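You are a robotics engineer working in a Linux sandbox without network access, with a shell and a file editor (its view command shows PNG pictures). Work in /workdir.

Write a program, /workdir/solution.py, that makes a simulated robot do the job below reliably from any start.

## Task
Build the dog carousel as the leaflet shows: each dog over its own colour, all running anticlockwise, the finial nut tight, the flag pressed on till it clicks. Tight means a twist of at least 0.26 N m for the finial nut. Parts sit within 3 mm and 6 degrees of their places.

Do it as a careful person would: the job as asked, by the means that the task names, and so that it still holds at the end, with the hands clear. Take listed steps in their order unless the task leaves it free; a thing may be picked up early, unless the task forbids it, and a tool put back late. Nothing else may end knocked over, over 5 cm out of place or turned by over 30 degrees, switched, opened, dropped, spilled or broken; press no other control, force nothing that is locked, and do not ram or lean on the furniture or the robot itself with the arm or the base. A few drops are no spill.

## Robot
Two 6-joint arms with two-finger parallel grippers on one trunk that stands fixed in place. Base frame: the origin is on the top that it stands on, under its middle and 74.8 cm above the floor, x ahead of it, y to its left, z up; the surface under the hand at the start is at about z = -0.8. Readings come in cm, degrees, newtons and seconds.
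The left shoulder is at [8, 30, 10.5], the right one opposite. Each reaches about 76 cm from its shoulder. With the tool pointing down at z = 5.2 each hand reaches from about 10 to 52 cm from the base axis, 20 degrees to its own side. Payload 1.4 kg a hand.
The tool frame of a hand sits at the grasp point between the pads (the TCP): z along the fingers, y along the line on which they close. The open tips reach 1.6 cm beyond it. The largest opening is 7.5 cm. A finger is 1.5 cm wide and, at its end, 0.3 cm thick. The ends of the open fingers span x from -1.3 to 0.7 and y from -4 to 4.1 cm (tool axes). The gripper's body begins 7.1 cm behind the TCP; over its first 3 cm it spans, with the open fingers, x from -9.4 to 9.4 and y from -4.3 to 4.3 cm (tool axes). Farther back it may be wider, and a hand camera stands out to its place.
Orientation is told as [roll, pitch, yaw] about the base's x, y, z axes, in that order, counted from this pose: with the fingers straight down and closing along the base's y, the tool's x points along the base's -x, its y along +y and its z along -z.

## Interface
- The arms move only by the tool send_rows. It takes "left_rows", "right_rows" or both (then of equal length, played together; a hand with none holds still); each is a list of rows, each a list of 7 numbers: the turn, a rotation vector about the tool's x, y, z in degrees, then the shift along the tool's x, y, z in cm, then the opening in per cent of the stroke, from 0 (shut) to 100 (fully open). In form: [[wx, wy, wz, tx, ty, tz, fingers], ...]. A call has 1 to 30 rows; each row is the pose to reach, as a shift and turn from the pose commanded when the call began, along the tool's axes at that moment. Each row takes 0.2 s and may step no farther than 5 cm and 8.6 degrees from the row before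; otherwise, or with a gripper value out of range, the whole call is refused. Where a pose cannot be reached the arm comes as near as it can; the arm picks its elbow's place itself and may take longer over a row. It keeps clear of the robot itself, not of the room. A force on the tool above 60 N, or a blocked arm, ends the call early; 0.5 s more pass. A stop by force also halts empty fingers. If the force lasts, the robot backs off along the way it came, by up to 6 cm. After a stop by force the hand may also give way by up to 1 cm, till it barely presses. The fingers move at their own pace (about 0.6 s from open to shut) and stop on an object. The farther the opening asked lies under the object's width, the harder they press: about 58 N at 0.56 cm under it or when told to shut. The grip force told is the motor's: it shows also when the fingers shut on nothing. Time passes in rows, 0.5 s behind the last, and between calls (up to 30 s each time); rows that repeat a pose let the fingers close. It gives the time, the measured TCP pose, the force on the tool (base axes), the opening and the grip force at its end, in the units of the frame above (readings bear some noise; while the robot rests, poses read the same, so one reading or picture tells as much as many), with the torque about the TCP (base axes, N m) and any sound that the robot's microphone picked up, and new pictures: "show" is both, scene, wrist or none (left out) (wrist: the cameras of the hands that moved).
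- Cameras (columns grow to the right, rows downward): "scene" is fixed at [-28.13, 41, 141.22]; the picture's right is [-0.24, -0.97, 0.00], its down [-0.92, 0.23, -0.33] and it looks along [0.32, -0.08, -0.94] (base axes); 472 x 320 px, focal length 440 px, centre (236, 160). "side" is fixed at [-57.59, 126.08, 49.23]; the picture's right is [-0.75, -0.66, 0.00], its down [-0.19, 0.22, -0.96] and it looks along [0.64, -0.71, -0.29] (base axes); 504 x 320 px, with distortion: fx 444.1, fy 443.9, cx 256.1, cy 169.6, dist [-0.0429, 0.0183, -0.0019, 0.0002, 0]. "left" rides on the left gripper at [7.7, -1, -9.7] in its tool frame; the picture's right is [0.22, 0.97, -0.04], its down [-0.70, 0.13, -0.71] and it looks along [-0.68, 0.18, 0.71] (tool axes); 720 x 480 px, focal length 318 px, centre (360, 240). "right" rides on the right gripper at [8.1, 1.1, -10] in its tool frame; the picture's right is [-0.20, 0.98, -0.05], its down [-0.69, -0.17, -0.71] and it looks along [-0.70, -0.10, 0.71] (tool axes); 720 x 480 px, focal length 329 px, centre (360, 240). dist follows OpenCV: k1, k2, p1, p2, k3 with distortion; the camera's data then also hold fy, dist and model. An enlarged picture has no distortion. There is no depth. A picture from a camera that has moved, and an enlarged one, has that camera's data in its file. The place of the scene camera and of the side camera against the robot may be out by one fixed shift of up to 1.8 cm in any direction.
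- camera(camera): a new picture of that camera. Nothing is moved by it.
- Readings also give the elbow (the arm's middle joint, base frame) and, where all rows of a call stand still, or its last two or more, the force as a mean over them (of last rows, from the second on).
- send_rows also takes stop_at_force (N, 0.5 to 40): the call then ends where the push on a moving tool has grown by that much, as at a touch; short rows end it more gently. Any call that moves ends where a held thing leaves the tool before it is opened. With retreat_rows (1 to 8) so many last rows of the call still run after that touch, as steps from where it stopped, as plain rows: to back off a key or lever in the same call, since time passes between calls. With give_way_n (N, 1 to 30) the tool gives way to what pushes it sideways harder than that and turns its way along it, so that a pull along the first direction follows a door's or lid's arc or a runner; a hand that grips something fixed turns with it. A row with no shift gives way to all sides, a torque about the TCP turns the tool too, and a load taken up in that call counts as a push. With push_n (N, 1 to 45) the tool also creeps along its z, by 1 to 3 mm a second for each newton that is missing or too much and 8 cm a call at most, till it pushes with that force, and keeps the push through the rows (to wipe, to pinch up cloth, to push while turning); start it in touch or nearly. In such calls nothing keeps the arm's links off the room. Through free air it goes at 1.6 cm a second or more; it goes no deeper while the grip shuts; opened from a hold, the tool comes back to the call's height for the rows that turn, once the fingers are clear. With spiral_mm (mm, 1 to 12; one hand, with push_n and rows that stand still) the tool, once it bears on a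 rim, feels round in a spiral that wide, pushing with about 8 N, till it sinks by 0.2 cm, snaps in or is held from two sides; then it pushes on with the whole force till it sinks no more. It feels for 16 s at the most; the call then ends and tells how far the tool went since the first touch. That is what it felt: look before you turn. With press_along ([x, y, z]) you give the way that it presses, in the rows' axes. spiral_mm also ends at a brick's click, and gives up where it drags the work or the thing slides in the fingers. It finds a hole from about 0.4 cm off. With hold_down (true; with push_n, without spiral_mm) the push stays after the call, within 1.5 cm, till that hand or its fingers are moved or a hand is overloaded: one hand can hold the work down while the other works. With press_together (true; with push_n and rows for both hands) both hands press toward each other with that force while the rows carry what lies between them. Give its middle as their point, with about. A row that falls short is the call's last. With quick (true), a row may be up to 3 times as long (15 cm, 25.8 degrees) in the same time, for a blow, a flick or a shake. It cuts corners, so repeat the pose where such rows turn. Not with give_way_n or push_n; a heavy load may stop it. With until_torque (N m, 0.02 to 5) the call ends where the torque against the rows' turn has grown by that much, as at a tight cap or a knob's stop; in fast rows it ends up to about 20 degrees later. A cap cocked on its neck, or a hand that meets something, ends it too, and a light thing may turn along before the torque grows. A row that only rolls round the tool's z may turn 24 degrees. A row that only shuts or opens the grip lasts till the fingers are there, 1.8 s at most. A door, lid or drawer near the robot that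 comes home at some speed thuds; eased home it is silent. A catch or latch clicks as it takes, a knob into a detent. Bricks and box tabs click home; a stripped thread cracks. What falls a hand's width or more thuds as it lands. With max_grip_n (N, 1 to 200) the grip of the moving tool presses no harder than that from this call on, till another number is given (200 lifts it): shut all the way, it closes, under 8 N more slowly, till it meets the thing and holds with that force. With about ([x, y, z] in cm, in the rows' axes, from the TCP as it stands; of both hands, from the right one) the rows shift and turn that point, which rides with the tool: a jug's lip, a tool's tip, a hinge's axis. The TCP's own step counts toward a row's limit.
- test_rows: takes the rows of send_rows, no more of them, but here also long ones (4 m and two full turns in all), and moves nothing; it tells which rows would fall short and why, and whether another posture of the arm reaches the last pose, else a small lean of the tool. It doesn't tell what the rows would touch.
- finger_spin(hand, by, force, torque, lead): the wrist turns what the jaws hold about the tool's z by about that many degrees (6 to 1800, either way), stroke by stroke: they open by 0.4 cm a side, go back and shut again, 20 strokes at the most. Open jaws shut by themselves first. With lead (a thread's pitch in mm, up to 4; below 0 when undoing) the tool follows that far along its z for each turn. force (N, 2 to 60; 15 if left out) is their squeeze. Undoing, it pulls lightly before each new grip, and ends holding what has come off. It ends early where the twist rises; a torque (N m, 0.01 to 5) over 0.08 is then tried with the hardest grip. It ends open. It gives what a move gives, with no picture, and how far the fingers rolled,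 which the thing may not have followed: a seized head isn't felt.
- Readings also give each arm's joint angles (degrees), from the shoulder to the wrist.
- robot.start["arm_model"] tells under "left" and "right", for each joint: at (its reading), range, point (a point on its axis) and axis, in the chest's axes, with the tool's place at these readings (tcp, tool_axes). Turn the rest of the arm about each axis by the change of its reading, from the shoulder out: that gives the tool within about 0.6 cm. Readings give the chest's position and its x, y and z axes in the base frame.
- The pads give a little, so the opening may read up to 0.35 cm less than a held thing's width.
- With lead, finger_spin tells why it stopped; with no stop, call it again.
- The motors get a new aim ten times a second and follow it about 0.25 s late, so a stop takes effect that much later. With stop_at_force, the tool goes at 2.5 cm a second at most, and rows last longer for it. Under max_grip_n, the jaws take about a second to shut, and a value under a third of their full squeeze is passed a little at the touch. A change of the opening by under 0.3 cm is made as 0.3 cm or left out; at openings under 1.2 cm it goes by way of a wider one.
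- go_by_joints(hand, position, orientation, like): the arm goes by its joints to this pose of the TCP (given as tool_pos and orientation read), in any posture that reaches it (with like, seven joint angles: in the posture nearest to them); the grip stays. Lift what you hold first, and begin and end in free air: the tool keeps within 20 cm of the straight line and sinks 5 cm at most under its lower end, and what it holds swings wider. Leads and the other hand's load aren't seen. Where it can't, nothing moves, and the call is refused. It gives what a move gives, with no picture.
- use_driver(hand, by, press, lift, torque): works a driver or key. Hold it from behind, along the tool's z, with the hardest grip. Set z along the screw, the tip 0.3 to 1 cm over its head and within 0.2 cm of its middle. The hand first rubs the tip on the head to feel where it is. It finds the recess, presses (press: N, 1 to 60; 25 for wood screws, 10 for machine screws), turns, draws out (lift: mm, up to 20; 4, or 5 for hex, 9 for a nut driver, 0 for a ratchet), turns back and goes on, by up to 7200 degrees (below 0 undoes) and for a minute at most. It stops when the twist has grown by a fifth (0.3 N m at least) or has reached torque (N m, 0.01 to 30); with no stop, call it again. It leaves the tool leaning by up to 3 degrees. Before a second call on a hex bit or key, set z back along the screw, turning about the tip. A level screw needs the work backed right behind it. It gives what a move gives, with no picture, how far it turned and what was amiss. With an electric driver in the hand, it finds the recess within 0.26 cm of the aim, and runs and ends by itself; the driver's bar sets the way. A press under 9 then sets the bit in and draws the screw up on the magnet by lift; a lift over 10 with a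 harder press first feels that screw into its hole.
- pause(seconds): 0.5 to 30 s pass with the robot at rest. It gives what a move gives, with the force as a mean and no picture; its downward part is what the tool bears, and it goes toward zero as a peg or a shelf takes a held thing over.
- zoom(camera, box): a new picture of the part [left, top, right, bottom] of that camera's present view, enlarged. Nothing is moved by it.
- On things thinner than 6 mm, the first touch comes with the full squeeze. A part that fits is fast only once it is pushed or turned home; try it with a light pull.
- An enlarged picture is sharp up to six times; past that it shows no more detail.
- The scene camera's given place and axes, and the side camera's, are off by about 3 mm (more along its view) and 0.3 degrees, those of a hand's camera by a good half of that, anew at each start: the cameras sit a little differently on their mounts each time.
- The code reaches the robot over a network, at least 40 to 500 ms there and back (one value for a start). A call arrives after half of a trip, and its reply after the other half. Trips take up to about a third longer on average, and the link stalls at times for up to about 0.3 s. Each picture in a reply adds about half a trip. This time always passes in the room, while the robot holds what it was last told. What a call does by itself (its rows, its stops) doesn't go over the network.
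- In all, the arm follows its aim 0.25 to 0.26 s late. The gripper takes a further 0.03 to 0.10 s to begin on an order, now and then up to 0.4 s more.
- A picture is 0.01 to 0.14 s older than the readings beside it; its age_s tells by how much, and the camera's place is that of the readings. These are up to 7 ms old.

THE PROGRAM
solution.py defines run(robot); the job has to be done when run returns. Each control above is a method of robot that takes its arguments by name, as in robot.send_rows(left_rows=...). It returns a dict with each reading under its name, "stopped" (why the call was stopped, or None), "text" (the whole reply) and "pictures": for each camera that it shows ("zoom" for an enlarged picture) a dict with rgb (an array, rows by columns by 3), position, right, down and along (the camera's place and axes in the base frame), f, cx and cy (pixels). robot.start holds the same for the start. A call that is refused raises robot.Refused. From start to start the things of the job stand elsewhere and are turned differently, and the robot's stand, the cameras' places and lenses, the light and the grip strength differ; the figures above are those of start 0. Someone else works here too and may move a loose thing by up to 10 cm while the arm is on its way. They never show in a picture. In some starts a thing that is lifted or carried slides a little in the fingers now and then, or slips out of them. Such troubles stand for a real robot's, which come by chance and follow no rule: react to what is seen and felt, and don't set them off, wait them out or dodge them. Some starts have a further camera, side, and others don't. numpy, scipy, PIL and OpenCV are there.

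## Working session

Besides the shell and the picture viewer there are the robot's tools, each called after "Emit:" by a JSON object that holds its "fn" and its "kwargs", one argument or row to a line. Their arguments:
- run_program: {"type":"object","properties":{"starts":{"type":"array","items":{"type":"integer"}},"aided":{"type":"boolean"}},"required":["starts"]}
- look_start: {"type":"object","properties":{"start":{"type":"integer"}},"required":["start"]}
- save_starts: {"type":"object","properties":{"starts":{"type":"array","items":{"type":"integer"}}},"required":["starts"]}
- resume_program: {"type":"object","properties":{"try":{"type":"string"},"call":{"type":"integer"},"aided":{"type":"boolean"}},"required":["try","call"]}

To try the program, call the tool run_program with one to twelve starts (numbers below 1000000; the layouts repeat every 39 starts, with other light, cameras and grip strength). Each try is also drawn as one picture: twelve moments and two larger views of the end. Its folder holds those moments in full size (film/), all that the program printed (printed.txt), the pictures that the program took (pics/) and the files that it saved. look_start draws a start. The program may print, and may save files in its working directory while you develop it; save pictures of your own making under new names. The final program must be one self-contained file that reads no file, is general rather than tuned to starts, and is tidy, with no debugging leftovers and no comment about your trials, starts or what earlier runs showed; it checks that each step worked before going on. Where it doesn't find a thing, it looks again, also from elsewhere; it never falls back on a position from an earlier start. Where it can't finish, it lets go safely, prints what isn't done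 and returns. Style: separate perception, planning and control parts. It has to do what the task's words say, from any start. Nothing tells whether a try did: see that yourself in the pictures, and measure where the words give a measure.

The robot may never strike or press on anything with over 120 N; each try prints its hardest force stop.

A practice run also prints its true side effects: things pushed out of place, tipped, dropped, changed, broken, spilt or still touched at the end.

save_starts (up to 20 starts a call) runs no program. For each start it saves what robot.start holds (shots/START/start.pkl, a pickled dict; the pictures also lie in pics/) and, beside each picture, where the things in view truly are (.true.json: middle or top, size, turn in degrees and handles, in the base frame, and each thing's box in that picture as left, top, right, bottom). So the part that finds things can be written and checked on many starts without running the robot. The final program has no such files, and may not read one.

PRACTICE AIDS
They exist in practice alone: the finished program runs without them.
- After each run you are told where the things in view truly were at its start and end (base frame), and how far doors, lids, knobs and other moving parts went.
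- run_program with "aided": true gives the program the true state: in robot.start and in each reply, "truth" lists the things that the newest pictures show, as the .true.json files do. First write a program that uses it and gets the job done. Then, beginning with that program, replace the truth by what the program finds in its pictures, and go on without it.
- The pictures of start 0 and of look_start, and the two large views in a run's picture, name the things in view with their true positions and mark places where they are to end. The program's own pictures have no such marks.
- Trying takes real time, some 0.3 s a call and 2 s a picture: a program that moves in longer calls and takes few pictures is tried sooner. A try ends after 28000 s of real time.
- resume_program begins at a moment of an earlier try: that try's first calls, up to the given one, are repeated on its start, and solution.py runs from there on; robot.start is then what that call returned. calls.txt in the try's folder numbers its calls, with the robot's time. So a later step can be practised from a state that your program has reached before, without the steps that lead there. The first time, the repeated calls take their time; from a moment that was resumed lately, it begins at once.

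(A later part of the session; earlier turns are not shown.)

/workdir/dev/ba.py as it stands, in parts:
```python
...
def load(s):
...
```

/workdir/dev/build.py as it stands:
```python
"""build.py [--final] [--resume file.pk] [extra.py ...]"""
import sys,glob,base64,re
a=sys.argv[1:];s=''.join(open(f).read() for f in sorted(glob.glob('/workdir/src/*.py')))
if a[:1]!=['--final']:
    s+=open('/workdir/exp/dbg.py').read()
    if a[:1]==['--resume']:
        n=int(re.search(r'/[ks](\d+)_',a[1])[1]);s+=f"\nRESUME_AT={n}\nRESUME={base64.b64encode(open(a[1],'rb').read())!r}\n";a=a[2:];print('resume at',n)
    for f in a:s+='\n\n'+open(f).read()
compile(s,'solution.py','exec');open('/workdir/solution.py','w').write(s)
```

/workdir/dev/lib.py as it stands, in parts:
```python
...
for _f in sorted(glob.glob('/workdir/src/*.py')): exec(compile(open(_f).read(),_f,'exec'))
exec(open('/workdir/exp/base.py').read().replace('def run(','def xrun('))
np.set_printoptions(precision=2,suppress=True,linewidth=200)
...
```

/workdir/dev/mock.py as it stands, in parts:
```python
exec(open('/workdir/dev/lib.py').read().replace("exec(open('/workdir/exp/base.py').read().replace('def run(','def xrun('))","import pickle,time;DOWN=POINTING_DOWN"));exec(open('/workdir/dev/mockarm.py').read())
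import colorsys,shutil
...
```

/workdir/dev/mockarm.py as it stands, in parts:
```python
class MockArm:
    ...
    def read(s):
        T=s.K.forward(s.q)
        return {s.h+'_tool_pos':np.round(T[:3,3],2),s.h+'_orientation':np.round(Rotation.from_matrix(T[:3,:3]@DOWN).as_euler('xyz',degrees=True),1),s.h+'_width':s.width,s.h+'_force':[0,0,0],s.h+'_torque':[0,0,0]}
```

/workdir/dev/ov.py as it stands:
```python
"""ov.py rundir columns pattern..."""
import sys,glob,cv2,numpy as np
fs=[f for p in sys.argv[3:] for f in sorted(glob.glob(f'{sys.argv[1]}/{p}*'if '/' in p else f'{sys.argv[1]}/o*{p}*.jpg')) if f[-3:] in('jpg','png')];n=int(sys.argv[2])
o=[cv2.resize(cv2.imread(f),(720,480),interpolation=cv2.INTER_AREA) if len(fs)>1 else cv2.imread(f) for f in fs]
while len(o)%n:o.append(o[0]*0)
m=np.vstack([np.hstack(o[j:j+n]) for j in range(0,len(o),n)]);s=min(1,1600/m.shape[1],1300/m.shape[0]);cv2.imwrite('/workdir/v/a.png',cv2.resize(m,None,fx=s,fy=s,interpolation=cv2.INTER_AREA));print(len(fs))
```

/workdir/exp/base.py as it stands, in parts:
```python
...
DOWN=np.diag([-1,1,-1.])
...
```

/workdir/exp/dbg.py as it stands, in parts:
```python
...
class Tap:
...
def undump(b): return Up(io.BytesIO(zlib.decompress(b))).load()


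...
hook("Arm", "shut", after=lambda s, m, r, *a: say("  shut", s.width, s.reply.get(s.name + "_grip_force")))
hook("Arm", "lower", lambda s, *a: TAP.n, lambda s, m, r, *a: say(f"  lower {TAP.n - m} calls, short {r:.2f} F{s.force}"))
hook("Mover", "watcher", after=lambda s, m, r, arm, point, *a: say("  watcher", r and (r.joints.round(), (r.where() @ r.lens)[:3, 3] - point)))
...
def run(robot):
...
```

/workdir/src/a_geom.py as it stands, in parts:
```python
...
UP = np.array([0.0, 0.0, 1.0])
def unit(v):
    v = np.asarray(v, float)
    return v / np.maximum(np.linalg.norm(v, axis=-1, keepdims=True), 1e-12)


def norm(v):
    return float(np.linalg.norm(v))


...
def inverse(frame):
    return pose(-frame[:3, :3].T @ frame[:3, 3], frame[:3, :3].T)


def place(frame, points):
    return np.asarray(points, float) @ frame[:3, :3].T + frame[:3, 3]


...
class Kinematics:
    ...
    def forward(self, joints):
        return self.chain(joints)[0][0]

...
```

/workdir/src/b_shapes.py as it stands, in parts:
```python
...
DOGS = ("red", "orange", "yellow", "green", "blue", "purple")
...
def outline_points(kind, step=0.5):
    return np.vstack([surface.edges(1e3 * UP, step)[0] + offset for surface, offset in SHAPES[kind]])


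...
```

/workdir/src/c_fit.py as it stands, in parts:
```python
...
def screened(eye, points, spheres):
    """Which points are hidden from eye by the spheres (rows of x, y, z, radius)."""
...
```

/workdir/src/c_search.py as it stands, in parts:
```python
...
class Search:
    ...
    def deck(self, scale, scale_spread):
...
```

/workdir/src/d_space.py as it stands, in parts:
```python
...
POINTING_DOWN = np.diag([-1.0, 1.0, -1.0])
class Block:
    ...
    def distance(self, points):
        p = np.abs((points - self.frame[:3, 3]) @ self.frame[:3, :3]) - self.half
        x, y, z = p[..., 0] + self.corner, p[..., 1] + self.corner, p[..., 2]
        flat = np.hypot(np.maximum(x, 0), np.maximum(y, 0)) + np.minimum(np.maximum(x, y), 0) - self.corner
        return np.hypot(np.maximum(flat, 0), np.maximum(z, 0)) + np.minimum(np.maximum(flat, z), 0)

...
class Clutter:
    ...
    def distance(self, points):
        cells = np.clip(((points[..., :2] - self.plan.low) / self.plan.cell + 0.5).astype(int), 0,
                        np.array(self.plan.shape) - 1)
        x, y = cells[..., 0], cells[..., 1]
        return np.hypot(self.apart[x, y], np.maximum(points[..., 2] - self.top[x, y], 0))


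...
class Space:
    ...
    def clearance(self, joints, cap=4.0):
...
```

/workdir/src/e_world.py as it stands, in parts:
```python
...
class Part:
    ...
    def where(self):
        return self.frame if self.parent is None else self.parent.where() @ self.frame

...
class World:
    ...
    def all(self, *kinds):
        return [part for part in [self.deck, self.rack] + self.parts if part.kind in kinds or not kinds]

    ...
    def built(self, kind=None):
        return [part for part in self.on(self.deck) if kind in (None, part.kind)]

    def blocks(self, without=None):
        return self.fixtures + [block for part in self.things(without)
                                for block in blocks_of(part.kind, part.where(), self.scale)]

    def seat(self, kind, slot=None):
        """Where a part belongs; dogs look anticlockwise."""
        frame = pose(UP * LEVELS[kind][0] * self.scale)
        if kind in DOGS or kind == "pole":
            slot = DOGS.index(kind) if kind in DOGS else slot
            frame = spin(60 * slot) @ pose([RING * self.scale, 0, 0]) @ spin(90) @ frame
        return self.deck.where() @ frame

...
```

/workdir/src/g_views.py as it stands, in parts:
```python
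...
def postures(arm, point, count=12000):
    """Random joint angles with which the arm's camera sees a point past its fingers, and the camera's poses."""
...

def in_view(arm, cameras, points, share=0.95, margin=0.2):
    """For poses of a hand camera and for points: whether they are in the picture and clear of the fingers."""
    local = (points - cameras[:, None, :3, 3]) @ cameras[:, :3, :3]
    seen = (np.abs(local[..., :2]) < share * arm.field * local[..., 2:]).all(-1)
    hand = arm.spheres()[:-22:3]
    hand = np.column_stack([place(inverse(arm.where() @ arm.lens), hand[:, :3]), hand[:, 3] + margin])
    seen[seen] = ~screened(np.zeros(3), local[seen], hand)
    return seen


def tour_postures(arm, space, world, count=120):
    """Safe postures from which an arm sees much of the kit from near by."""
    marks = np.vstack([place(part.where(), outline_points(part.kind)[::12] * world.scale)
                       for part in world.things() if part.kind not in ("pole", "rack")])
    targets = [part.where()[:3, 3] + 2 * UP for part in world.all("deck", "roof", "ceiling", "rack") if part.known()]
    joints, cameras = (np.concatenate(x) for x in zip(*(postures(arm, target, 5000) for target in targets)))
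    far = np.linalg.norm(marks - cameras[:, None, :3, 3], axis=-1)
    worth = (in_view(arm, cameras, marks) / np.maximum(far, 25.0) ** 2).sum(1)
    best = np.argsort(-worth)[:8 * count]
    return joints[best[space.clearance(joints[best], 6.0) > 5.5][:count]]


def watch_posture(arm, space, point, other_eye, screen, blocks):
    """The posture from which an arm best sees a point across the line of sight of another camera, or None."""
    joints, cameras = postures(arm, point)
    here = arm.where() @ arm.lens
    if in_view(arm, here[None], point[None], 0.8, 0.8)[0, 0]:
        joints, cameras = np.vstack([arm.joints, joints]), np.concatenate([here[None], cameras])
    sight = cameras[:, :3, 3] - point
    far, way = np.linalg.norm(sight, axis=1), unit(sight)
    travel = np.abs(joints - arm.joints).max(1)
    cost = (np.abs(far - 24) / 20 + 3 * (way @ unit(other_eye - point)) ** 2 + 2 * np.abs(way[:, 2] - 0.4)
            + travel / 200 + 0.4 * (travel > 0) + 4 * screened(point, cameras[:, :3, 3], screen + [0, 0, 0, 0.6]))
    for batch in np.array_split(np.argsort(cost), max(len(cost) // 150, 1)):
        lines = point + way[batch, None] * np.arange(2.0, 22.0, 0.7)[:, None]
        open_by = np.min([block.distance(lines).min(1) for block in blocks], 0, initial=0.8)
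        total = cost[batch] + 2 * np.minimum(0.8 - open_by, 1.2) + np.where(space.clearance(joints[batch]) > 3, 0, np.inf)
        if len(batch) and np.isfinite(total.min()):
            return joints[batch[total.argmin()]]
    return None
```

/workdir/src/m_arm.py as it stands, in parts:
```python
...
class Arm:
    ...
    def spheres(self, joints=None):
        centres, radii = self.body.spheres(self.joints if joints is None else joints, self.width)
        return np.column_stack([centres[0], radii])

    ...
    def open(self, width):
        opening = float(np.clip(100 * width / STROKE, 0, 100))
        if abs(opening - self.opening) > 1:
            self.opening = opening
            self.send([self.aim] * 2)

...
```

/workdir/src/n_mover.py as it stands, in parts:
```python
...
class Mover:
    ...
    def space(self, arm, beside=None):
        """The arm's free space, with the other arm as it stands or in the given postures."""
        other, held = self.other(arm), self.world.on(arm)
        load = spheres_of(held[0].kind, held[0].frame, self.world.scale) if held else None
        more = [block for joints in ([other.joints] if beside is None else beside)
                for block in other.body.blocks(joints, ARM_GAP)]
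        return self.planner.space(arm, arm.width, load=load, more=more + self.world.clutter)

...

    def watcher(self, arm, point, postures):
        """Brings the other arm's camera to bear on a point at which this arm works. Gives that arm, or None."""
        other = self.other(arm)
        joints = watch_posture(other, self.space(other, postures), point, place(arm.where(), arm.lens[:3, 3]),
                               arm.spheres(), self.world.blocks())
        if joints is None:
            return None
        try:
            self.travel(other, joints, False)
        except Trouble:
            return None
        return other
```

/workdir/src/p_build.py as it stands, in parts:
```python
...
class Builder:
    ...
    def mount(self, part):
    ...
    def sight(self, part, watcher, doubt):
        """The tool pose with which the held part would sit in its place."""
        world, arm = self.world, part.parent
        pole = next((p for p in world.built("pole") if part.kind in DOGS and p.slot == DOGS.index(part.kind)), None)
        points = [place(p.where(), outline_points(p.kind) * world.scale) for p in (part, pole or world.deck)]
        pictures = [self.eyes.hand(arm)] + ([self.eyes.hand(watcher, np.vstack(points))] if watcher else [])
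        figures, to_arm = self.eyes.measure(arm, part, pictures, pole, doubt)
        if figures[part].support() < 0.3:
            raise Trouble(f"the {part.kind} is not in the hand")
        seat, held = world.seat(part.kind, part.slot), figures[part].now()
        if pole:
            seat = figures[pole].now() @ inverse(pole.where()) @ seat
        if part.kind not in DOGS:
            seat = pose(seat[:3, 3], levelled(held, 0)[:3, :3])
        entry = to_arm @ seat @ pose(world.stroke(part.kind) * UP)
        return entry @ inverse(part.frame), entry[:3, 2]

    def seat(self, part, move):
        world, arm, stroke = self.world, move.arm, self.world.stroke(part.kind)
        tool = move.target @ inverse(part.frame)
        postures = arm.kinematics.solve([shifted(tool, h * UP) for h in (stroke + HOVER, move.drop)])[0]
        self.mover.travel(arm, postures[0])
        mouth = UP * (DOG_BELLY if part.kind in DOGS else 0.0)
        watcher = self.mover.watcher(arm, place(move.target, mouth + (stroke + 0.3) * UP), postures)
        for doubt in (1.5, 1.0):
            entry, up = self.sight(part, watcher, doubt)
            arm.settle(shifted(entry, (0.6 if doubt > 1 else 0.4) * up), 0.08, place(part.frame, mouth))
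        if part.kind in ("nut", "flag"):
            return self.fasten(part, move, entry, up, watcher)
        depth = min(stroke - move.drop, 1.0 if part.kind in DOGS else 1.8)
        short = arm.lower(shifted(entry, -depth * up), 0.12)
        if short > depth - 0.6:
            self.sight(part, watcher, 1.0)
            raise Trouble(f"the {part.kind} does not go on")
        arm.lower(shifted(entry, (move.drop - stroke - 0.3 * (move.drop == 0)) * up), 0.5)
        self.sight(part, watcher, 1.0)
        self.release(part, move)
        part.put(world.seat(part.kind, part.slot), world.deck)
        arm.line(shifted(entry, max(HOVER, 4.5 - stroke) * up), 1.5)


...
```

View /workdir/v/a.png

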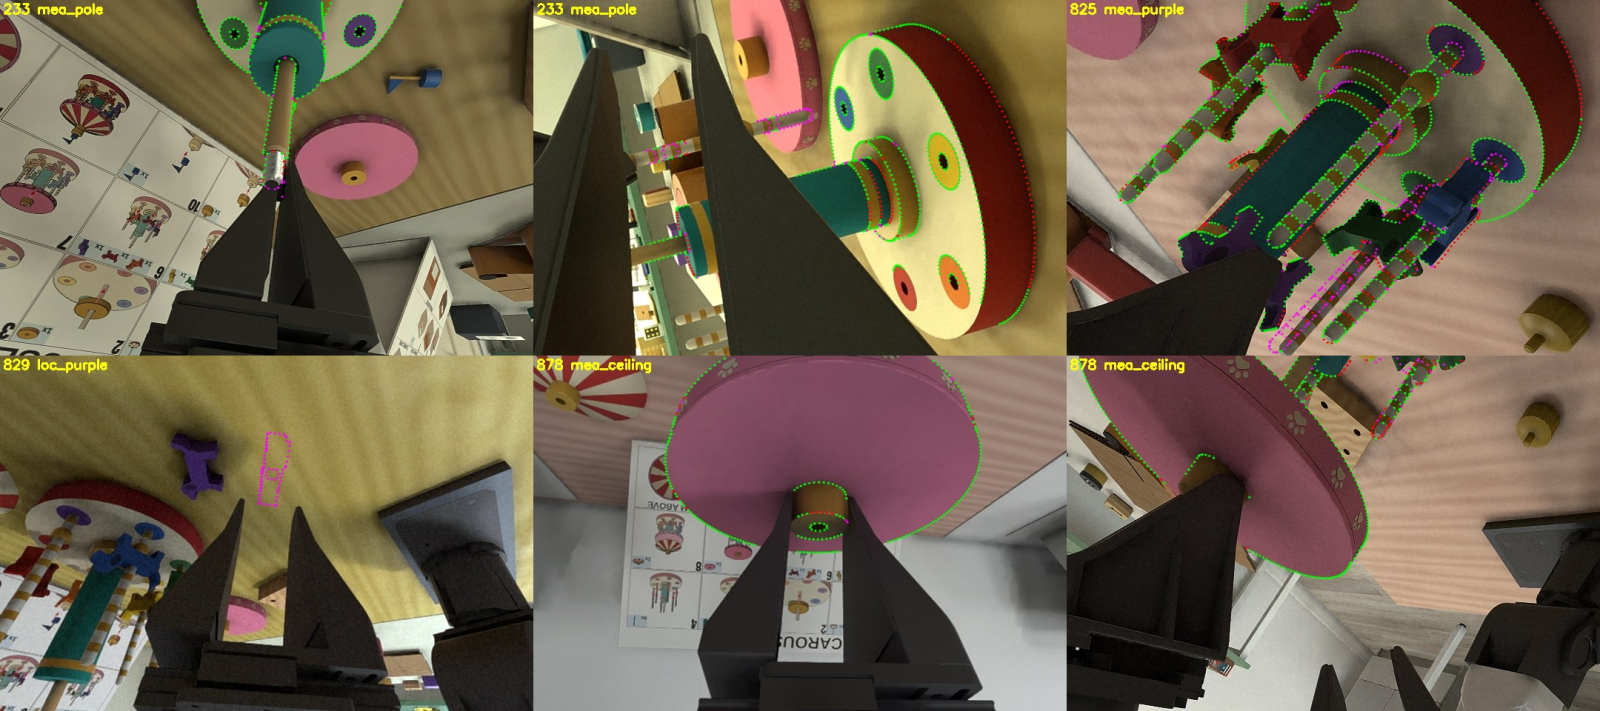

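```bash
cd /workdir && awk '$1>=216 && $1<=251' runs/016_start9/moves.txt | sed 's/  */ /g; s/\[ /[/g' | cut -c1-170 | awk '{$2="";print}' | sed 's/ T \[.*//' ; grep -h -E "lower|MOUNT" runs/016_start6/log.txt runs/016_start9/log.txt | sed 's/.*MOUNT/\n/; s/.*lower//; s/F\[.*//; s/calls, short//' | tr -d '\n' | cut -c1-1500
```

```text
218  2 at [38.43 27.27 11.76] trail [0.05 -0.47 -0.54] err [0.16 -0.07 -0.01 -0.09 0.12 0.1 ] F [-0.2 0.3 2.1]
219  1 at [38.49 26.97 11.58] trail [0.38 -0.29 -0.17] err [0.09 0.14 -0.21 -0.03 -0.18 -0.09] F [0.8 0.7 -0.1]
220  1 at [38.54 27.18 11.61] trail [0.4 -0.07 0.36] err [-0.05 -0.14 -0.02 0.02 0.03 -0.06] F [4.4 -0.6 1.3]
223  1 at [38.55 27.45 11.59] trail [0.1 -0.13 -0.06] err [-0.12 0.11 0.17 0.01 0.09 0.1 ] F [1.8 -0.3 -0.3]
224  1 at [38.66 27.28 11.53] trail [-0.03 -0.08 -0.08] err [0.03 -0.22 -0.02 0.11 -0.08 0.03] F [3.2 0.1 1.2]
225  1 at [38.51 27.38 11.44] trail [-0.28 -0.05 -0.1 ] err [-0.11 0.21 0.07 -0.04 0.02 -0.05] F [2.4 -0.7 1.9]
226  1 at [38.52 27.33 11.44] trail [0.1 -0.06 0.03] err [0.09 0.18 -0.12 -0.03 -0.03 -0.06] F [-2.7 0.3 -0.6]
227  1 at [38.67 27.38 11.44] trail [0.09 -0.06 0.13] err [-0.26 -0.17 0.16 0.13 0.02 -0.05] F [6.8 -0.6 0.7]
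228  1 at [38.56 27.31 11.45] trail [-0.29 -0.03 0.14] err [-0.02 0.09 -0.02 0.01 -0.05 -0.05] F [-0.9 0.6 -0.6]
229  1 at [38.6 27.38 11.34] trail [-0.05 0.1 0.08] err [-0.05 -0.1 0.08 0.05 0.02 0.01] F [7.2 0.5 2. ]
230  1 at [38.57 27.26 11.08] trail [-0.08 -0.06 0.11] err [-0.13 0.01 -0.13 0.03 -0.1 -0.13] F [4.6 1. 1.3]
231  1 at [38.53 27.55 11.04] trail [-0.05 -0.02 0.05] err [0.08 0.08 0.28 -0.01 0.19 0.07] F [3.4 -0.7 1.9]
232  1 at [38.53 27.25 10.93] trail [-0.05 -0.28 -0.06] err [-0.12 0.1 0.07 -0.01 -0.11 0.02] F [2.4 1.2 2.1]
233  1 at [38.5 27.42 10.61] trail [0.02 0.06 0.18] err [-0.12 0.11 0.17 -0.05 0.06 -0.2 ] F [3. -0.8 1.9]
234  1 at [38.51 27.27 10.6 ] trail [0.04 -0.04 -0.01] err [-0.02 0.09 -0.02 -0.03 -0.09 0.1 ] F [1.5 1.6 1. ]
235  1 at [38.56 27.34 10.55] trail [0.03 0.15 -0.14] err [-0.04 -0. -0.02 0.02 -0.02 0.07] F [2. 0.3 1.2]
236  1 at [38.55 27.33 10.42] trail [0.01 0.1 -0.18] err [-0.04 -0. -0.02 0.01 -0.03 -0.01] F [2.1 0.2 1.4]
237  1 at [38.53 27.36 10.14] trail [0.02 0.02 -0.05] err [-0.05 -0.11 0.08 -0.01 0. -0.15] F [2. 0.1 1.5]
238  1 at [38.54 27.39 10.11] trail [0.01 -0.02 -0.36] err [0.05 -0.12 0.08 -0. 0.03 0.08] F [1.9 0.3 2.3]
239  1 at [38.56 27.32 10.03] trail [-0.02 -0.06 -0.42] err [-0.13 0.01 0.07 0.02 -0.04 0.05] F [0.5 -0.3 2.1]
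240  1 at [38.53 27.39 9.95] trail [0.01 0.08 -0.39] err [0.08 0.08 -0.12 -0.01 0.03 0.03] F [4. -0.4 2.7]
241  1 at [38.52 27.31 9.75] trail [0.02 -0.09 -0.27] err [-0.03 -0.01 0.08 -0.02 -0.05 -0.07] F [2.3 0.4 0.9]
242  1 at [38.57 27.41 9.56] trail [-0.02 -0.01 -0.53] err [-0.13 0.01 0.17 0.03 0.05 0.16] F [4.7 -0.1 4.2]
243  1 at [38.55 27.26 9.58] trail [-0.03 -0.03 -0.62] err [0.06 -0.02 -0.12 0.01 -0.1 0.17] F [4.7 0.3 5.9]
244  1 at [38.54 27.4 9.55] trail [-0.02 -0.03 -0.65] err [-0.06 -0.2 0.18 -0. 0.04 0.15] F [-0.7 -0.7 4.8]
245  1 at [38.53 27.27 9.56] trail [0.07 -0.16 -0.73] err [-0.06 -0.2 -0.12 -0.01 -0.09 0.16] F [1.2 0.5 4.7]
246  1 at [38.53 27.47 9.54] trail [0.04 0.04 -0.88] err [0.03 -0.21 0.08 -0.01 0.11 0.13] F [-1.4 -1.4 4.6]
247  1 at [38.53 27.47 9.58] trail [0.03 0.11 -0.32] err F [0.1 -0.1 3.1]
250  2 at [38.53 27.47 9.58] trail [0.03 0.11 -0.32] err F [-0.7 -0.6 1.5]
251  5 at [38.56 27.33 14.2 ] trail [0. -0.08 0.13] err [0.05 -0.12 -0.02 0.01 -0.04 -0.01] F [-8.3 -0.2 -4.1]
 foot 22  0.42  10  -0.22  column 20  -0.15  23  0.01  pole 12  0.01  4  0.22  pole 14  0.84  7  0.19  pole 23  -0.01  5  0.22  pole 17  0.03  4  0.21  pole 18  -0.07  4  0.24  pole 14  0.01  4  0.21  blue 10  0.01  18  -0.06  green 13  -0.01  10  0.05  yellow 10  0.05  12  -0.13  orange 11  0.01  10  -0.07  red 11  -0.06  10  0.02  purple foot 17  0.01  8  0.04  column 17  -0.07  19  -0.16  pole 13  0.05  6  0.13  pole 17  -0.07  5  0.15  pole 17  -0.06  5  0.21  pole 19  0.02  5  0.19  pole 17  -0.06  4  0.20  pole 17  -0.00  3  0.29  blue 12  -0.02  11  0.04  green 10  -0.05  8  -0.04  yellow 11  0.04  9  -0.03  orange 13  0.04  10  -0.16  red 10  0.16  17  -0.10  9  -0.09  purple 12  -0.03  12  -0.00  ceiling 22  0.31  2  4.91  roof 23  0.56  3  4.71 
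```

```bash
cd /workdir && cat > dev/tr.py <<'E'
"""truth changes over a run"""
import pickle,sys,numpy as np
last={}
for n,name,kw,r in pickle.load(open(sys.argv[1]+'/calls.pkl','rb')):
    for t in r.get('truth') or []:
        k=t['name']
        if 'pole' in k or (len(sys.argv)>2 and not any(w in k for w in sys.argv[2:])):continue
        v=np.array([*t['centre'],t['yaw']/10,t['foot_top_z'][0]])
        if k not in last or np.abs(v-last[k]).max()>.14: print(n,k,t['centre'],t['yaw'],t['foot_top_z']);last[k]=v
E
python3 dev/tr.py runs/016_start9 red orange deck; grep -E "MOUNT|plan (red|ora|pur)" runs/016_start9/log.txt | sed -n '12,18p' | cut -c1-170
```

```text
1 carousel deck [34.0, 29.5, 8.1] 77.0 [-0.9, 17.0]
1 red card dog [16.2, 23.0, 0.5] 156.0 [-0.9, 1.9]
1 orange card dog [20.0, 36.3, 0.5] 73.0 [-0.9, 1.9]
680 orange card dog [20.1, 36.4, 4.0] 73.0 [2.6, 5.4]
682 orange card dog [37.6, 33.2, 13.1] 136.0 [11.7, 14.5]
686 orange card dog [37.5, 33.4, 11.8] 137.0 [10.4, 13.2]
690 orange card dog [37.4, 33.5, 11.5] 137.0 [10.1, 12.9]
691 orange card dog [37.5, 33.5, 11.3] 137.0 [9.9, 12.7]
694 orange card dog [37.5, 33.5, 11.1] 137.0 [9.7, 12.5]
695 orange card dog [37.4, 33.4, 10.7] 137.0 [9.3, 12.1]
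698 orange card dog [37.7, 33.5, 10.7] 136.0 [9.3, 12.1]
699 orange card dog [37.5, 33.5, 10.7] 137.0 [9.3, 12.1]
700 orange card dog [37.5, 33.5, 10.5] 137.0 [9.1, 11.9]
702 orange card dog [37.4, 33.5, 10.3] 137.0 [8.9, 11.7]
703 orange card dog [37.5, 33.5, 9.8] 137.0 [8.4, 11.2]
704 orange card dog [37.5, 33.5, 9.4] 137.0 [8.0, 10.8]
705 orange card dog [37.5, 33.5, 8.9] 137.0 [7.5, 10.3]
706 orange card dog [37.4, 33.5, 8.4] 137.0 [7.0, 9.8]
707 orange card dog [37.4, 33.5, 8.0] 137.0 [6.6, 9.4]
708 orange card dog [37.4, 33.5, 7.5] 137.0 [6.1, 8.9]
709 orange card dog [37.6, 33.5, 7.2] 137.0 [5.9, 8.6]
710 orange card dog [37.5, 33.5, 6.9] 137.0 [5.5, 8.3]
712 orange card dog [37.4, 33.5, 6.6] 137.0 [5.2, 8.0]
715 orange card dog [37.3, 33.5, 4.0] 137.0 [2.5, 5.4]
729 red card dog [16.1, 22.8, 0.5] 156.0 [-0.9, 1.9]
730 red card dog [16.3, 22.7, 3.9] 156.0 [2.5, 5.3]
732 red card dog [20.0, 8.9, 3.9] 77.0 [2.5, 5.3]
733 red card dog [19.9, 9.0, 0.8] 77.0 [-0.7, 2.2]
735 red card dog [20.0, 8.8, 0.6] 77.0 [-0.9, 2.0]
755 red card dog [19.9, 8.9, 4.0] 77.0 [2.6, 5.4]
756 red card dog [39.4, 27.8, 13.3] 77.0 [11.9, 14.7]
760 red card dog [39.1, 28.4, 11.6] 76.0 [10.2, 13.0]
762 red card dog [39.2, 28.5, 11.8] 76.0 [10.4, 13.2]
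767 red card dog [39.2, 28.3, 11.7] 76.0 [10.3, 13.1]
768 red card dog [39.1, 28.5, 11.7] 76.0 [10.3, 13.1]
769 red card dog [39.0, 28.5, 11.4] 76.0 [10.0, 12.8]
770 red card dog [39.1, 28.5, 11.7] 76.0 [10.3, 13.1]
771 red card dog [39.3, 28.4, 11.7] 76.0 [10.3, 13.1]
772 red card dog [39.1, 28.5, 11.6] 76.0 [10.2, 13.1]
773 red card dog [39.1, 28.5, 11.4] 76.0 [10.0, 12.8]
775 red card dog [39.1, 28.5, 11.2] 76.0 [9.7, 12.6]
778 red card dog [39.1, 28.5, 10.8] 76.0 [9.4, 12.2]
780 red card dog [39.1, 28.5, 10.6] 76.0 [9.2, 12.0]
782 red card dog [39.2, 28.5, 10.4] 76.0 [9.0, 11.8]
787 red card dog [39.0, 28.6, 10.1] 76.0 [8.7, 11.6]
788 red card dog [39.1, 28.6, 9.7] 77.0 [8.3, 11.1]
789 red card dog [39.0, 28.6, 9.3] 76.0 [7.9, 10.7]
790 red card dog [39.2, 28.5, 9.0] 76.0 [7.5, 10.4]
791 red card dog [39.1, 28.5, 8.7] 76.0 [7.3, 10.1]
792 red card dog [39.1, 28.5, 8.3] 76.0 [6.9, 9.7]
793 red card dog [39.1, 28.5, 8.0] 76.0 [6.6, 9.4]
794 red card dog [39.1, 28.6, 7.5] 77.0 [6.1, 8.9]
795 red card dog [39.1, 28.5, 7.0] 76.0 [5.5, 8.4]
796 red card dog [39.0, 28.5, 6.7] 76.0 [5.2, 8.1]
799 red card dog [39.1, 28.6, 4.0] 76.0 [2.5, 5.4]
923 red card dog [39.5, 28.2, 4.0] 27.0 [2.5, 5.5]
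923 orange card dog [37.3, 33.6, 4.0] 131.0 [2.5, 5.5]
953 red card dog [39.5, 28.4, 4.0] 27.0 [2.4, 5.5]
960 orange card dog [37.2, 33.6, 4.0] 133.0 [2.4, 5.5]
965 orange card dog [37.2, 33.6, 4.0] 129.0 [2.4, 5.5]
[665 844s c109] == MOUNT orange
[665 845s c110] plan orange [19.5  35.07  0.4 ]y73 left w4.5 lean4 hold[-0.06 -0.16  3.13] q[-20. -18. 143.  52.  86. -32.] drop2.8 c5.1 
[716 909s c116] == MOUNT red
[716 912s c120] plan red [15.87 21.8   0.4 ]y156 left w1.1 lean32 hold[-0.9   0.    2.22] q[ 27.  17. 127.  68.  86.   8.] drop0.0 c1.1 RELAY [19.45  7.66  0.4 ]y77
[746 948s c123] plan red [19.45  7.59  0.4 ]y77 left w1.1 lean10 hold[ 0.01 -0.    2.29] q[ 57.  -0. 129.  43.  81. -40.] drop2.8 c3.5 
[800 1037s c129] == MOUNT purple
[800 1038s c130] plan purple [29.06 13.55  0.4 ]y-9 left w1.1 lean16 hold[0.15 0.   2.31] q[ 33.   1. 129.  36.  95.  28.] drop2.1 c2.4 
```

```bash
cd /workdir && python3 dev/tr.py runs/016_start9 ceiling roof deck | awk '$1>870' | sed 's/carousel //; s/striped //' | tr '\n' ';' ; echo; awk '($1>=890 && $1<=904)' runs/016_start9/moves.txt | sed 's/  */ /g; s/\[ /[/g; s/err \[[^]]*\]//; s/ T \[.*//' ; cp runs/016_start9/o0906*_1.jpg runs/016_start9/o0964*_1.jpg /tmp/x/;  python3 dev/ov.py /tmp/x 2 0906 0964
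```

```text
871 ceiling [33.9, 29.3, 20.6] -96.0 [19.1, 22.1];875 ceiling [34.0, 29.2, 19.2] -96.0 [17.6, 20.8];876 ceiling [34.0, 29.2, 19.3] -95.0 [17.8, 20.9];879 ceiling [34.2, 28.9, 19.3] -96.0 [17.8, 20.9];882 ceiling [34.0, 28.9, 19.0] -96.0 [17.4, 20.5];883 ceiling [34.2, 28.9, 18.8] -96.0 [17.2, 20.3];884 ceiling [34.1, 28.9, 18.5] -96.0 [17.0, 20.1];887 ceiling [34.1, 28.9, 18.2] -96.0 [16.7, 19.8];890 ceiling [34.1, 28.9, 18.0] -95.0 [16.5, 19.5];891 ceiling [34.0, 28.9, 17.7] -96.0 [16.2, 19.3];892 ceiling [34.1, 28.9, 17.6] -95.0 [16.0, 19.1];894 ceiling [34.0, 28.9, 17.4] -96.0 [15.8, 18.9];896 ceiling [34.2, 28.9, 17.4] -96.0 [15.9, 18.9];908 ceiling [34.1, 29.1, 16.8] -113.0 [8.0, 25.6];922 roof [44.3, 6.1, 4.1] -82.0 [1.7, 6.6];923 ceiling [35.2, 28.0, 10.6] -130.0 [1.3, 19.9];923 roof [34.2, 29.4, 21.2] -61.0 [18.9, 23.5];927 roof [34.2, 29.2, 19.6] -61.0 [17.3, 22.0];928 roof [34.2, 29.2, 19.8] -62.0 [17.5, 22.1];931 roof [34.4, 29.4, 19.5] -61.0 [17.2, 21.8];933 roof [34.7, 29.4, 19.8] -62.0 [17.5, 22.2];934 roof [34.5, 29.4, 19.6] -62.0 [17.2, 22.0];938 roof [34.6, 29.4, 19.4] -62.0 [17.0, 21.7];939 roof [34.5, 29.4, 19.2] -62.0 [16.9, 21.5];940 roof [34.5, 29.4, 19.0] -62.0 [16.7, 21.4];942 roof [34.4, 29.4, 18.8] -62.0 [16.5, 21.2];944 roof [34.4, 29.4, 18.6] -62.0 [16.2, 20.9];947 roof [34.6, 29.4, 18.5] -62.0 [16.1, 20.9];948 roof [34.5, 29.5, 18.3] -62.0 [16.0, 20.6];950 ceiling [35.5, 28.2, 10.6] -129.0 [1.1, 20.1];950 roof [34.5, 29.5, 18.2] -62.0 [15.8, 20.5];952 ceiling [35.6, 28.4, 10.6] -129.0 [1.0, 20.2];958 roof [34.5, 29.5, 18.0] -62.0 [15.7, 20.4];961 ceiling [35.7, 28.4, 10.5] -130.0 [0.8, 20.1];965 ceiling [35.7, 28.3, 10.6] -131.0 [1.0, 20.1];965 roof [34.7, 29.5, 18.2] -62.0 [15.5, 20.9];
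890 l 1 at [33.15 27.93 20.68] trail [-0.03 0.19 -0.02]  F [0.1 -0.7 -0.4]
891 l 1 at [33.1 27.84 20.42] trail [-0.04 0.06 0.13]  F [0.5 0.4 1.3]
892 l 1 at [33.11 27.81 20.25] trail [-0.05 0.12 0.17]  F [3.2 0.2 2.5]
893 l 1 at [33.01 27.96 20.17] trail [0.03 0.17 0.12]  F [2.5 -0.9 2.2]
894 l 1 at [33.06 27.82 20.03] trail [0.07 0.04 0.08]  F [3.2 0.9 1.3]
895 l 1 at [33.13 27.87 20.05] trail [0.01 0.17 -0.02]  F [2.2 -0.3 1. ]
896 l 1 at [33.21 27.96 20.02] trail [-0.09 0.08 -0.18]  F [2. -0.1 3.2]
897 l 1 at [33.16 27.76 19.99] trail [-0.22 -0.01 -0.23]  F [1.3 0.1 4. ]
898 l 1 at [33.1 27.96 19.97] trail [-0.4 0.13 -0.7 ]  F [1.1 -1.2 8.1]
899 l 1 at [33.15 27.88 19.99] trail [-0.44 -0.07 -0.76]  F [-2.3 -1.2 -0.5]
900 l 1 at [33.15 27.83 19.99] trail [-0.47 -0. -0.78]  F [-0.6 -0.3 2.1]
901 l 1 at [33.18 27.93 19.97] trail [-0.52 0.08 -0.81]  F [-3.4 0.1 2.1]
902 l 1 at [33.2 27.84 20.01] trail [-0.17 0.14 -0.22] err F [-0.2 0.5 2. ]
903 l 2 at [33.23 27.88 20. ] trail [-0.17 0.05 -0.45]  F [2.7 -1.8 7.3]
904 l 1 at [33.22 27.83 20.02] trail [0.02 0.07 0.08] err F [2.5 0.6 1.7]
2
```

View /workdir/v/a.png

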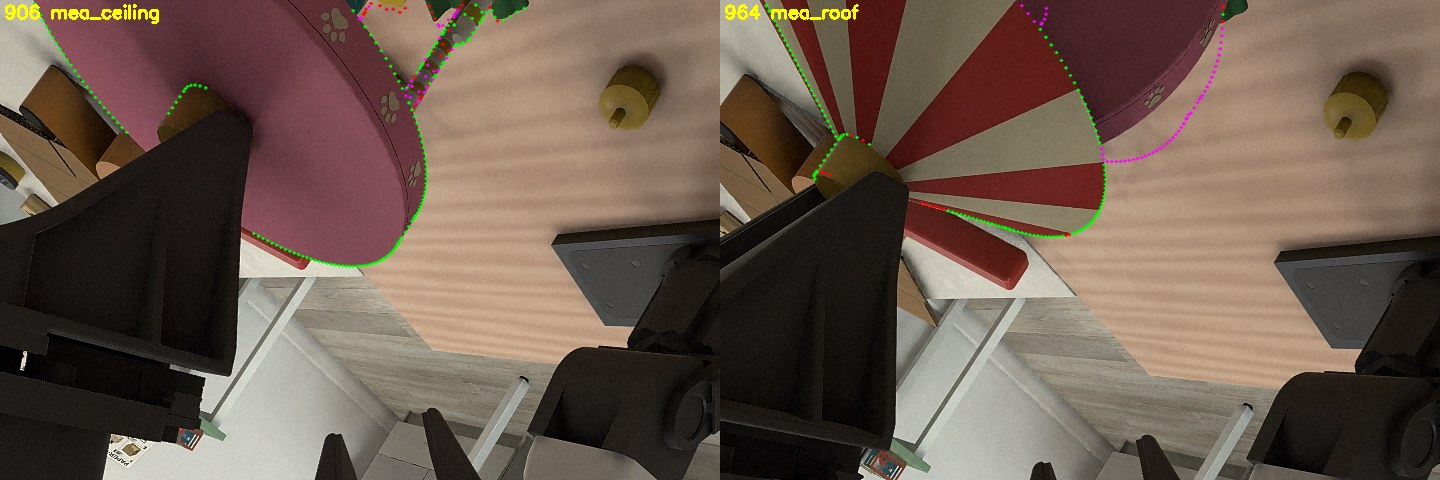

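```bash
cd /workdir && python3 - <<'E'
s=open('src/g_views.py').read()
a=s.index("def in_view(");b=s.index("def tour_postures(")
s=s[:a]+'''def in_view(arm, cameras, points, share=0.95, margin=0.2):
    """For poses of a hand camera and for points: whether they are in the picture and clear of the fingers."""
    hand = arm.spheres()[:-22]
    hand = np.column_stack([place(inverse(arm.where() @ arm.lens), hand[:, :3]), hand[:, 3] + margin])
    grid = np.insert(np.mgrid[-1:1:61j, -1:1:61j].reshape(2, -1).T * arm.field, 2, 1, axis=1)
    free = ~screened(np.zeros(3), 100 * grid, hand).reshape(61, 61)
    local = (points - cameras[:, None, :3, 3]) @ cameras[:, :3, :3]
    flat = local[..., :2] / np.maximum(local[..., 2:], 1e-3) / arm.field
    cells = np.round(30 * (np.clip(flat, -1, 1) + 1)).astype(int)
    return (np.abs(flat) < share).all(-1) & free[cells[..., 0], cells[..., 1]]


'''+s[b:]
a=s.index("def watch_posture(")
s=s[:a]+'''def watch_posture(arm, space, world, point, marks, worker, shunned):
    """The posture from which an arm best sees the marks, and the point across the worker's own line of sight."""
    joints, cameras = postures(arm, point, 20000)
    joints, cameras = np.vstack([arm.joints, joints]), np.concatenate([[arm.where() @ arm.lens], cameras])
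    eyes, screen = cameras[:, :3, 3], worker.spheres() + [0, 0, 0, 0.2]
    way, shown = unit(eyes - point), in_view(arm, cameras, marks)
    others = unit(([place(worker.where(), worker.lens[:3, 3]), *shunned] - point) * [1, 1, 0])
    travel = np.abs(joints - arm.joints).max(1)
    cost = (np.abs(np.linalg.norm(eyes - point, axis=1) - 28) / 20 + np.abs(eyes[:, 2] - world.table - 19) / 12
            + 2 * ((way @ others.T) ** 2).sum(1) + 8 * (1 - shown.mean(1)) + travel / 300 + 0.4 * (travel > 0))
    for batch in np.array_split(np.argsort(cost), len(cost) // 200 + 1):
        batch = batch[space.clearance(joints[batch]) > 2.5]
        if len(batch):
            lines = point + way[batch, None] * np.arange(2.0, 22.0, 0.7)[:, None]
            open_by = np.min([block.distance(lines).min(1) for block in world.blocks()], 0, initial=0.8)
            hidden = np.array([screened(eye, marks, screen).mean() for eye in eyes[batch]])
            return joints[batch[np.argmin(cost[batch] + 1.2 * np.minimum(0.8 - open_by, 2.0) + 6 * hidden)]]
    return None
'''
open('src/g_views.py','w').write(s)
s=open('src/n_mover.py').read()
a=s.index("    def watcher(");b=s.index("        if joints is None:\n            return None")
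s=s[:a]+'''    def watcher(self, arm, point, marks, postures, shunned=()):
        """Brings the other arm's camera to bear on a point at which this arm works. Gives that arm, or None."""
        other = self.other(arm)
        other.open(1.5)
        joints = watch_posture(other, self.space(other, postures), self.world, point, marks, arm, shunned)
'''+s[b:]
open('src/n_mover.py','w').write(s)
s=open('src/e_world.py').read()
s=s.replace('''    def seat(self, kind''','''    def outline(self, *parts):
        """Some 25 points along the edges of each part."""
        return np.vstack([place(part.where(), points[::len(points) // 25 + 1] * self.scale)
                          for part, points in ((part, outline_points(part.kind)) for part in parts)])

    def carrier(self, kind):
        """What a part goes onto: a dog's pole, or else the deck."""
        return next((pole for pole in self.built("pole") if DOGS[pole.slot] == kind), self.deck)

    def seat(self, kind''')
open('src/e_world.py','w').write(s)
s=open('src/p_build.py').read()
a=s.index("        pole = next((p for p");b=s.index("        figures, to_arm")
s=s[:a]+'''        pole = world.carrier(part.kind) if part.kind in DOGS else None
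        pictures = [self.eyes.hand(arm)] + ([self.eyes.hand(watcher, world.outline(part, pole or world.deck))] if watcher else [])
'''+s[b:]
s=s.replace("(stroke + 0.3) * UP), postures)","(stroke + 0.3) * UP), world.outline(part, world.carrier(part.kind)), postures)")
s=s.replace("1.0 if part.kind in DOGS else 1.8)","1.0 if part.kind in DOGS else 2.8 if part.kind in ('ceiling', 'roof') else 1.8)").replace("if short > depth - 0.6:","if short > 0.7:")
open('src/p_build.py','w').write(s)
E
cat > exp/r1.py <<'E'
def fasten(self, part, move, entry, up, watcher):
    self.job = (part, move, entry, up, watcher)
Builder.fasten = fasten
def resumed(B):
    for part in B.world.all("ceiling", "roof", "nut"):
        B.mount(part)
E
cat > dev/ld.py <<'E'
exec(open('/workdir/dev/lib.py').read().replace("exec(open('/workdir/exp/base.py').read().replace('def run(','def xrun('))","import pickle,time;DOWN=POINTING_DOWN"))
OUT='/tmp/x/';exec(compile(open('/workdir/exp/dbg.py').read(),'/workdir/exp/dbg.py','exec'))
class _R: start=None;Refused=Exception
TAP=Tap(_R);TAP.f=sys.stdout
def load(f):
    global BUILDER
    o=undump(open(glob.glob(f)[0],'rb').read());BUILDER=o[0] if isinstance(o,tuple) else o;return o
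E
cat > /tmp/q.py <<'E'
exec(open('dev/ld.py').read())
for f in('runs/016_start9/s0872*','runs/016_start1/s0231*','runs/016_start9/s0818*'):
    B,a,k=load(f);part=a[0];arm=part.parent;o=B.mover.other(arm);W=B.world;pt=part.where()[:3,3]-1.5*UP;M=W.outline(part,W.carrier(part.kind));t=time.time()
    j=watch_posture(o,B.mover.space(o),W,pt,M,arm,());C=o.kinematics.forward(j)@o.lens;print(j,C[:3,3]-pt,in_view(o,C[None],M).mean(),time.time()-t)
E
OMP_NUM_THREADS=1 python3 /tmp/q.py; python3 dev/build.py --resume runs/016_start9/k0855_ceiling.pk exp/r1.py; ls runs/016_start9/pics | head -5;  cat runs/016_start9/pics/*874*.json | head -30 | tr -d '\n '; sed -n '854,856p' runs/016_start9/calls.txt
```

```text
[ 49.    -8.3  123.98  22.51  70.63 -99.56] [  3.42 -38.36   0.41] 1.0 0.049422502517700195
[ 59.17  55.01  47.09   6.32  63.18 -85.15] [ 10.21 -29.58  16.17] 1.0 0.045859575271606445
[ 29.91   7.72 102.17  18.21  37.81 -83.9 ] [ 12.23 -32.75   7.46] 1.0 0.04436063766479492
resume at 855
000_left.json
000_left.png
000_right.json
000_right.png
000_scene.json
{"position":[51.04,-8.42,25.88],"right":[-0.6671,-0.2182,-0.7124],"down":[-0.6561,-0.2807,0.7004],"along":[-0.3529,0.9346,0.0441],"f":1291.2,"cx":-138.5,"cy":559.5,"age_s":0.036}854 1160.1 s send_rows
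855 1162.0 s send_rows
856 1163.9 s send_rows
```

Emit:
{"fn": "resume_program", "kwargs": {
  "try": "016_start9",
  "call": 855,
  "aided": true
}}

```text
start 9: the program ran to its end; ended at 1318 s after 134 calls; force stops 0; side effects: none; picture: runs/017_start9/film.png
truly, at the start (base frame, cm): carousel deck middle [34.0, 29.5, 8.1], turned 77.0 degrees; column foot middle [31.7, 44.0, -0.4], turned 139.0 degrees; carousel column middle [35.5, 62.2, 3.6], turned 11.0 degrees; carousel ceiling middle [45.1, 48.5, 0.6], turned -83.0 degrees; striped carousel roof middle [44.5, 6.2, 1.4], turned -82.0 degrees; carousel pole middle [21.2, 52.8, 5.0], turned -25.0 degrees; red card dog middle [16.2, 23.0, 0.5], turned 156.0 degrees; carousel pole middle [22.6, 49.5, 5.0], turned -102.0 degrees; orange card dog middle [20.0, 36.3, 0.5], turned 73.0 degrees; carousel pole middle [23.9, 46.3, 5.0], turned 18.0 degrees; yellow card dog middle [26.0, 7.9, 0.5], turned -100.0 degrees; carousel pole middle [24.5, 54.1, 5.0], turned -162.0 degrees; green card dog middle [17.6, 2.0, 0.5], turned -49.0 degrees; carousel pole middle [25.8, 50.9, 5.0], turned -131.0 degrees; blue card dog middle [31.8, 5.5, 0.5], turned 27.0 degrees; carousel pole middle [27.2, 47.6, 5.0], turned 67.0 degrees
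truly, at the end (base frame, cm): carousel deck middle [33.9, 29.5, 8.1], turned 77.0 degrees; column foot middle [33.9, 29.5, 1.6], turned 141.0 degrees; carousel column middle [34.0, 29.5, 6.5], turned -48.0 degrees; carousel ceiling middle [33.9, 29.5, 11.3], turned -96.0 degrees; striped carousel roof middle [34.0, 29.5, 13.6], turned -49.0 degrees; carousel pole middle [37.4, 33.5, 5.1], turned -104.0 degrees; red card dog middle [39.1, 28.7, 4.0], turned 76.0 degrees; carousel pole middle [30.3, 25.6, 5.1], turned 116.0 degrees; orange card dog middle [37.3, 33.6, 4.0], turned 137.0 degrees; carousel pole middle [28.7, 30.4, 5.1], turned -34.0 degrees; yellow card dog middle [32.1, 34.5, 4.0], turned -163.0 degrees; carousel pole middle [39.1, 28.5, 5.1], turned 117.0 degrees; green card dog middle [28.7, 30.4, 4.0], turned -106.0 degrees; carousel pole middle [35.7, 24.5, 5.1], turned 133.0 degrees; blue card dog middle [30.5, 25.5, 4.0], turned -46.0 degrees; carousel pole middle [32.2, 34.5, 5.1], turned 91.0 degrees
R = undump(base64.b64decode(RESUME)); resumed(BUILDER)
                                                ~~~~~~~^^^^^^^^^
  File "solution.py", line 2329, in resumed
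    B.mount(part)
    ~~~~~~~^^^^^^
  File "solution.py", line 2252, in g
    r = f(s, *a, **k)
  File "solution.py", line 2107, in mount
    raise Trouble(f"no way to bring the {part.kind}")
<run_path>.Trouble: no way to bring the nut

calls 989 wall 196 cpu 16
```

```bash
cd /workdir && cat > dev/lg <<'E'
#!/bin/bash
# lg dir pattern [width]
grep -E -- "${2:-.}" $1/log.txt | grep -E '^\[' | sed -E 's/^\[([0-9]+) [0-9]+s c[0-9]+\]/\1/; s/  +/ /g; s/\[ /[/g; s/ \]/]/g; s/([ \[-])0\./\1./g' | cut -c1-${3:-170}
E
chmod +x dev/lg; dev/lg runs/017_start9 'measure|lower|plan|watcher|>'; python3 dev/tr.py runs/017_start9 ceiling roof nut deck| sed 's/carousel //; s/striped //' | awk 'NR%4==0' | tr '\n' ';'; python3 dev/tr.py runs/017_start9 ceiling | tail -1;  python3 dev/tr.py runs/017_start9 roof | tail -1; python3 dev/tr.py runs/017_start9 nut column foot; python3 dev/ov.py runs/017_start9 3 'mea_*_1'
```

```text
855 plan ceiling [44.55 47.42 .4]y0 left w2.7 lean22 hold[.66 . 3.22] q[-27. 27. 95. 37. 84. -6.] drop0.7 c0.3 
872 watcher (array([49., -8., 123., 24., 71., -99.]), array([3.39, -38.31, .62]))
874 measure ceiling 343/365 deck 255/306 grip [-.3 .07 .12 .06 -.02 -.02] slide [.67 -.01 .15] hand [-.01 -. . -.01 .03 .25] 
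878 measure ceiling 400/420 deck 251/307 grip [.03 -.03 -.01 -. -. -.] slide [.06 -.01 .04] hand [-.14 .02 . . .07 .22] 
907 lower 27 calls, short .05 F[2.4 -1.5 1.2]
915 lower 8 calls, short -.03 F[3.5 -.5 2.2]
917 measure ceiling 339/379 deck 236/322 grip [.03 .01 -.01 . -. .] slide [-.16 -. -.02] hand [-.05 .05 . -.02 .1 .17] 
919 plan roof [44.04 5.18 .4]y0 left w2.4 lean22 hold[1.26 . 4.72] q[31. 29. 88. 41. 89. 6.] drop0.0 c0.2 
937 watcher (array([61., 17., 92., 34., 82., -97.]), array([4.32, -25.05, 3.4]))
939 measure roof 187/281 deck 239/292 grip [-.21 -.05 .08 -.14 .04 -.07] slide [-.59 -.06 .07] hand [-.02 .03 . -.04 .02 -.04] 
943 measure roof 176/286 deck 231/278 grip [-. .02 . -. -. -.] slide [. -.03 -.03] hand [.11 -.05 . -.01 .14 -.06] 
975 lower 29 calls, short -.12 F[1.9 -1.5 1.7]
985 lower 10 calls, short .12 F[3.4 1.1 2.2]
987 measure roof 220/326 deck 231/303 grip [-.14 -. .06 . . .01] slide [-.14 .01 -.04] hand [.08 -.07 .01 -.09 .16 .27] 
989 plan nut [19.05 28.61 2.2]y-62t130.5 None
858 finial nut [19.2, 30.3, 0.3] -110.0 [-0.9, 1.5];876 ceiling [33.9, 29.7, 19.1] -95.0 [17.5, 20.6];884 ceiling [33.9, 29.6, 18.3] -96.0 [16.8, 19.8];891 ceiling [33.9, 29.6, 17.4] -96.0 [15.8, 18.9];899 ceiling [33.9, 29.6, 16.3] -95.0 [14.8, 17.8];908 ceiling [33.9, 29.5, 15.2] -96.0 [13.7, 16.7];912 ceiling [33.9, 29.5, 13.4] -96.0 [11.9, 15.0];918 ceiling [33.9, 29.5, 11.3] -96.0 [9.8, 12.8];941 roof [33.9, 29.7, 20.0] -49.0 [17.7, 22.3];955 roof [33.9, 29.6, 19.1] -49.0 [16.8, 21.4];960 roof [33.9, 29.6, 18.2] -49.0 [15.9, 20.5];967 roof [33.8, 29.5, 17.4] -49.0 [15.1, 19.7];975 roof [33.9, 29.5, 16.5] -49.0 [14.2, 18.9];979 roof [33.9, 29.5, 14.5] -49.0 [12.2, 16.9];918 carousel ceiling [33.9, 29.5, 11.3] -96.0 [9.8, 12.8]
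982 striped carousel roof [33.9, 29.5, 13.6] -49.0 [11.3, 16.0]
856 column foot [33.9, 29.5, 1.6] 141.0 [1.2, 2.1]
856 carousel column [34.0, 29.5, 6.5] -48.0 [2.1, 11.0]
858 finial nut [19.2, 30.3, 0.3] -110.0 [-0.9, 1.5]
6
```

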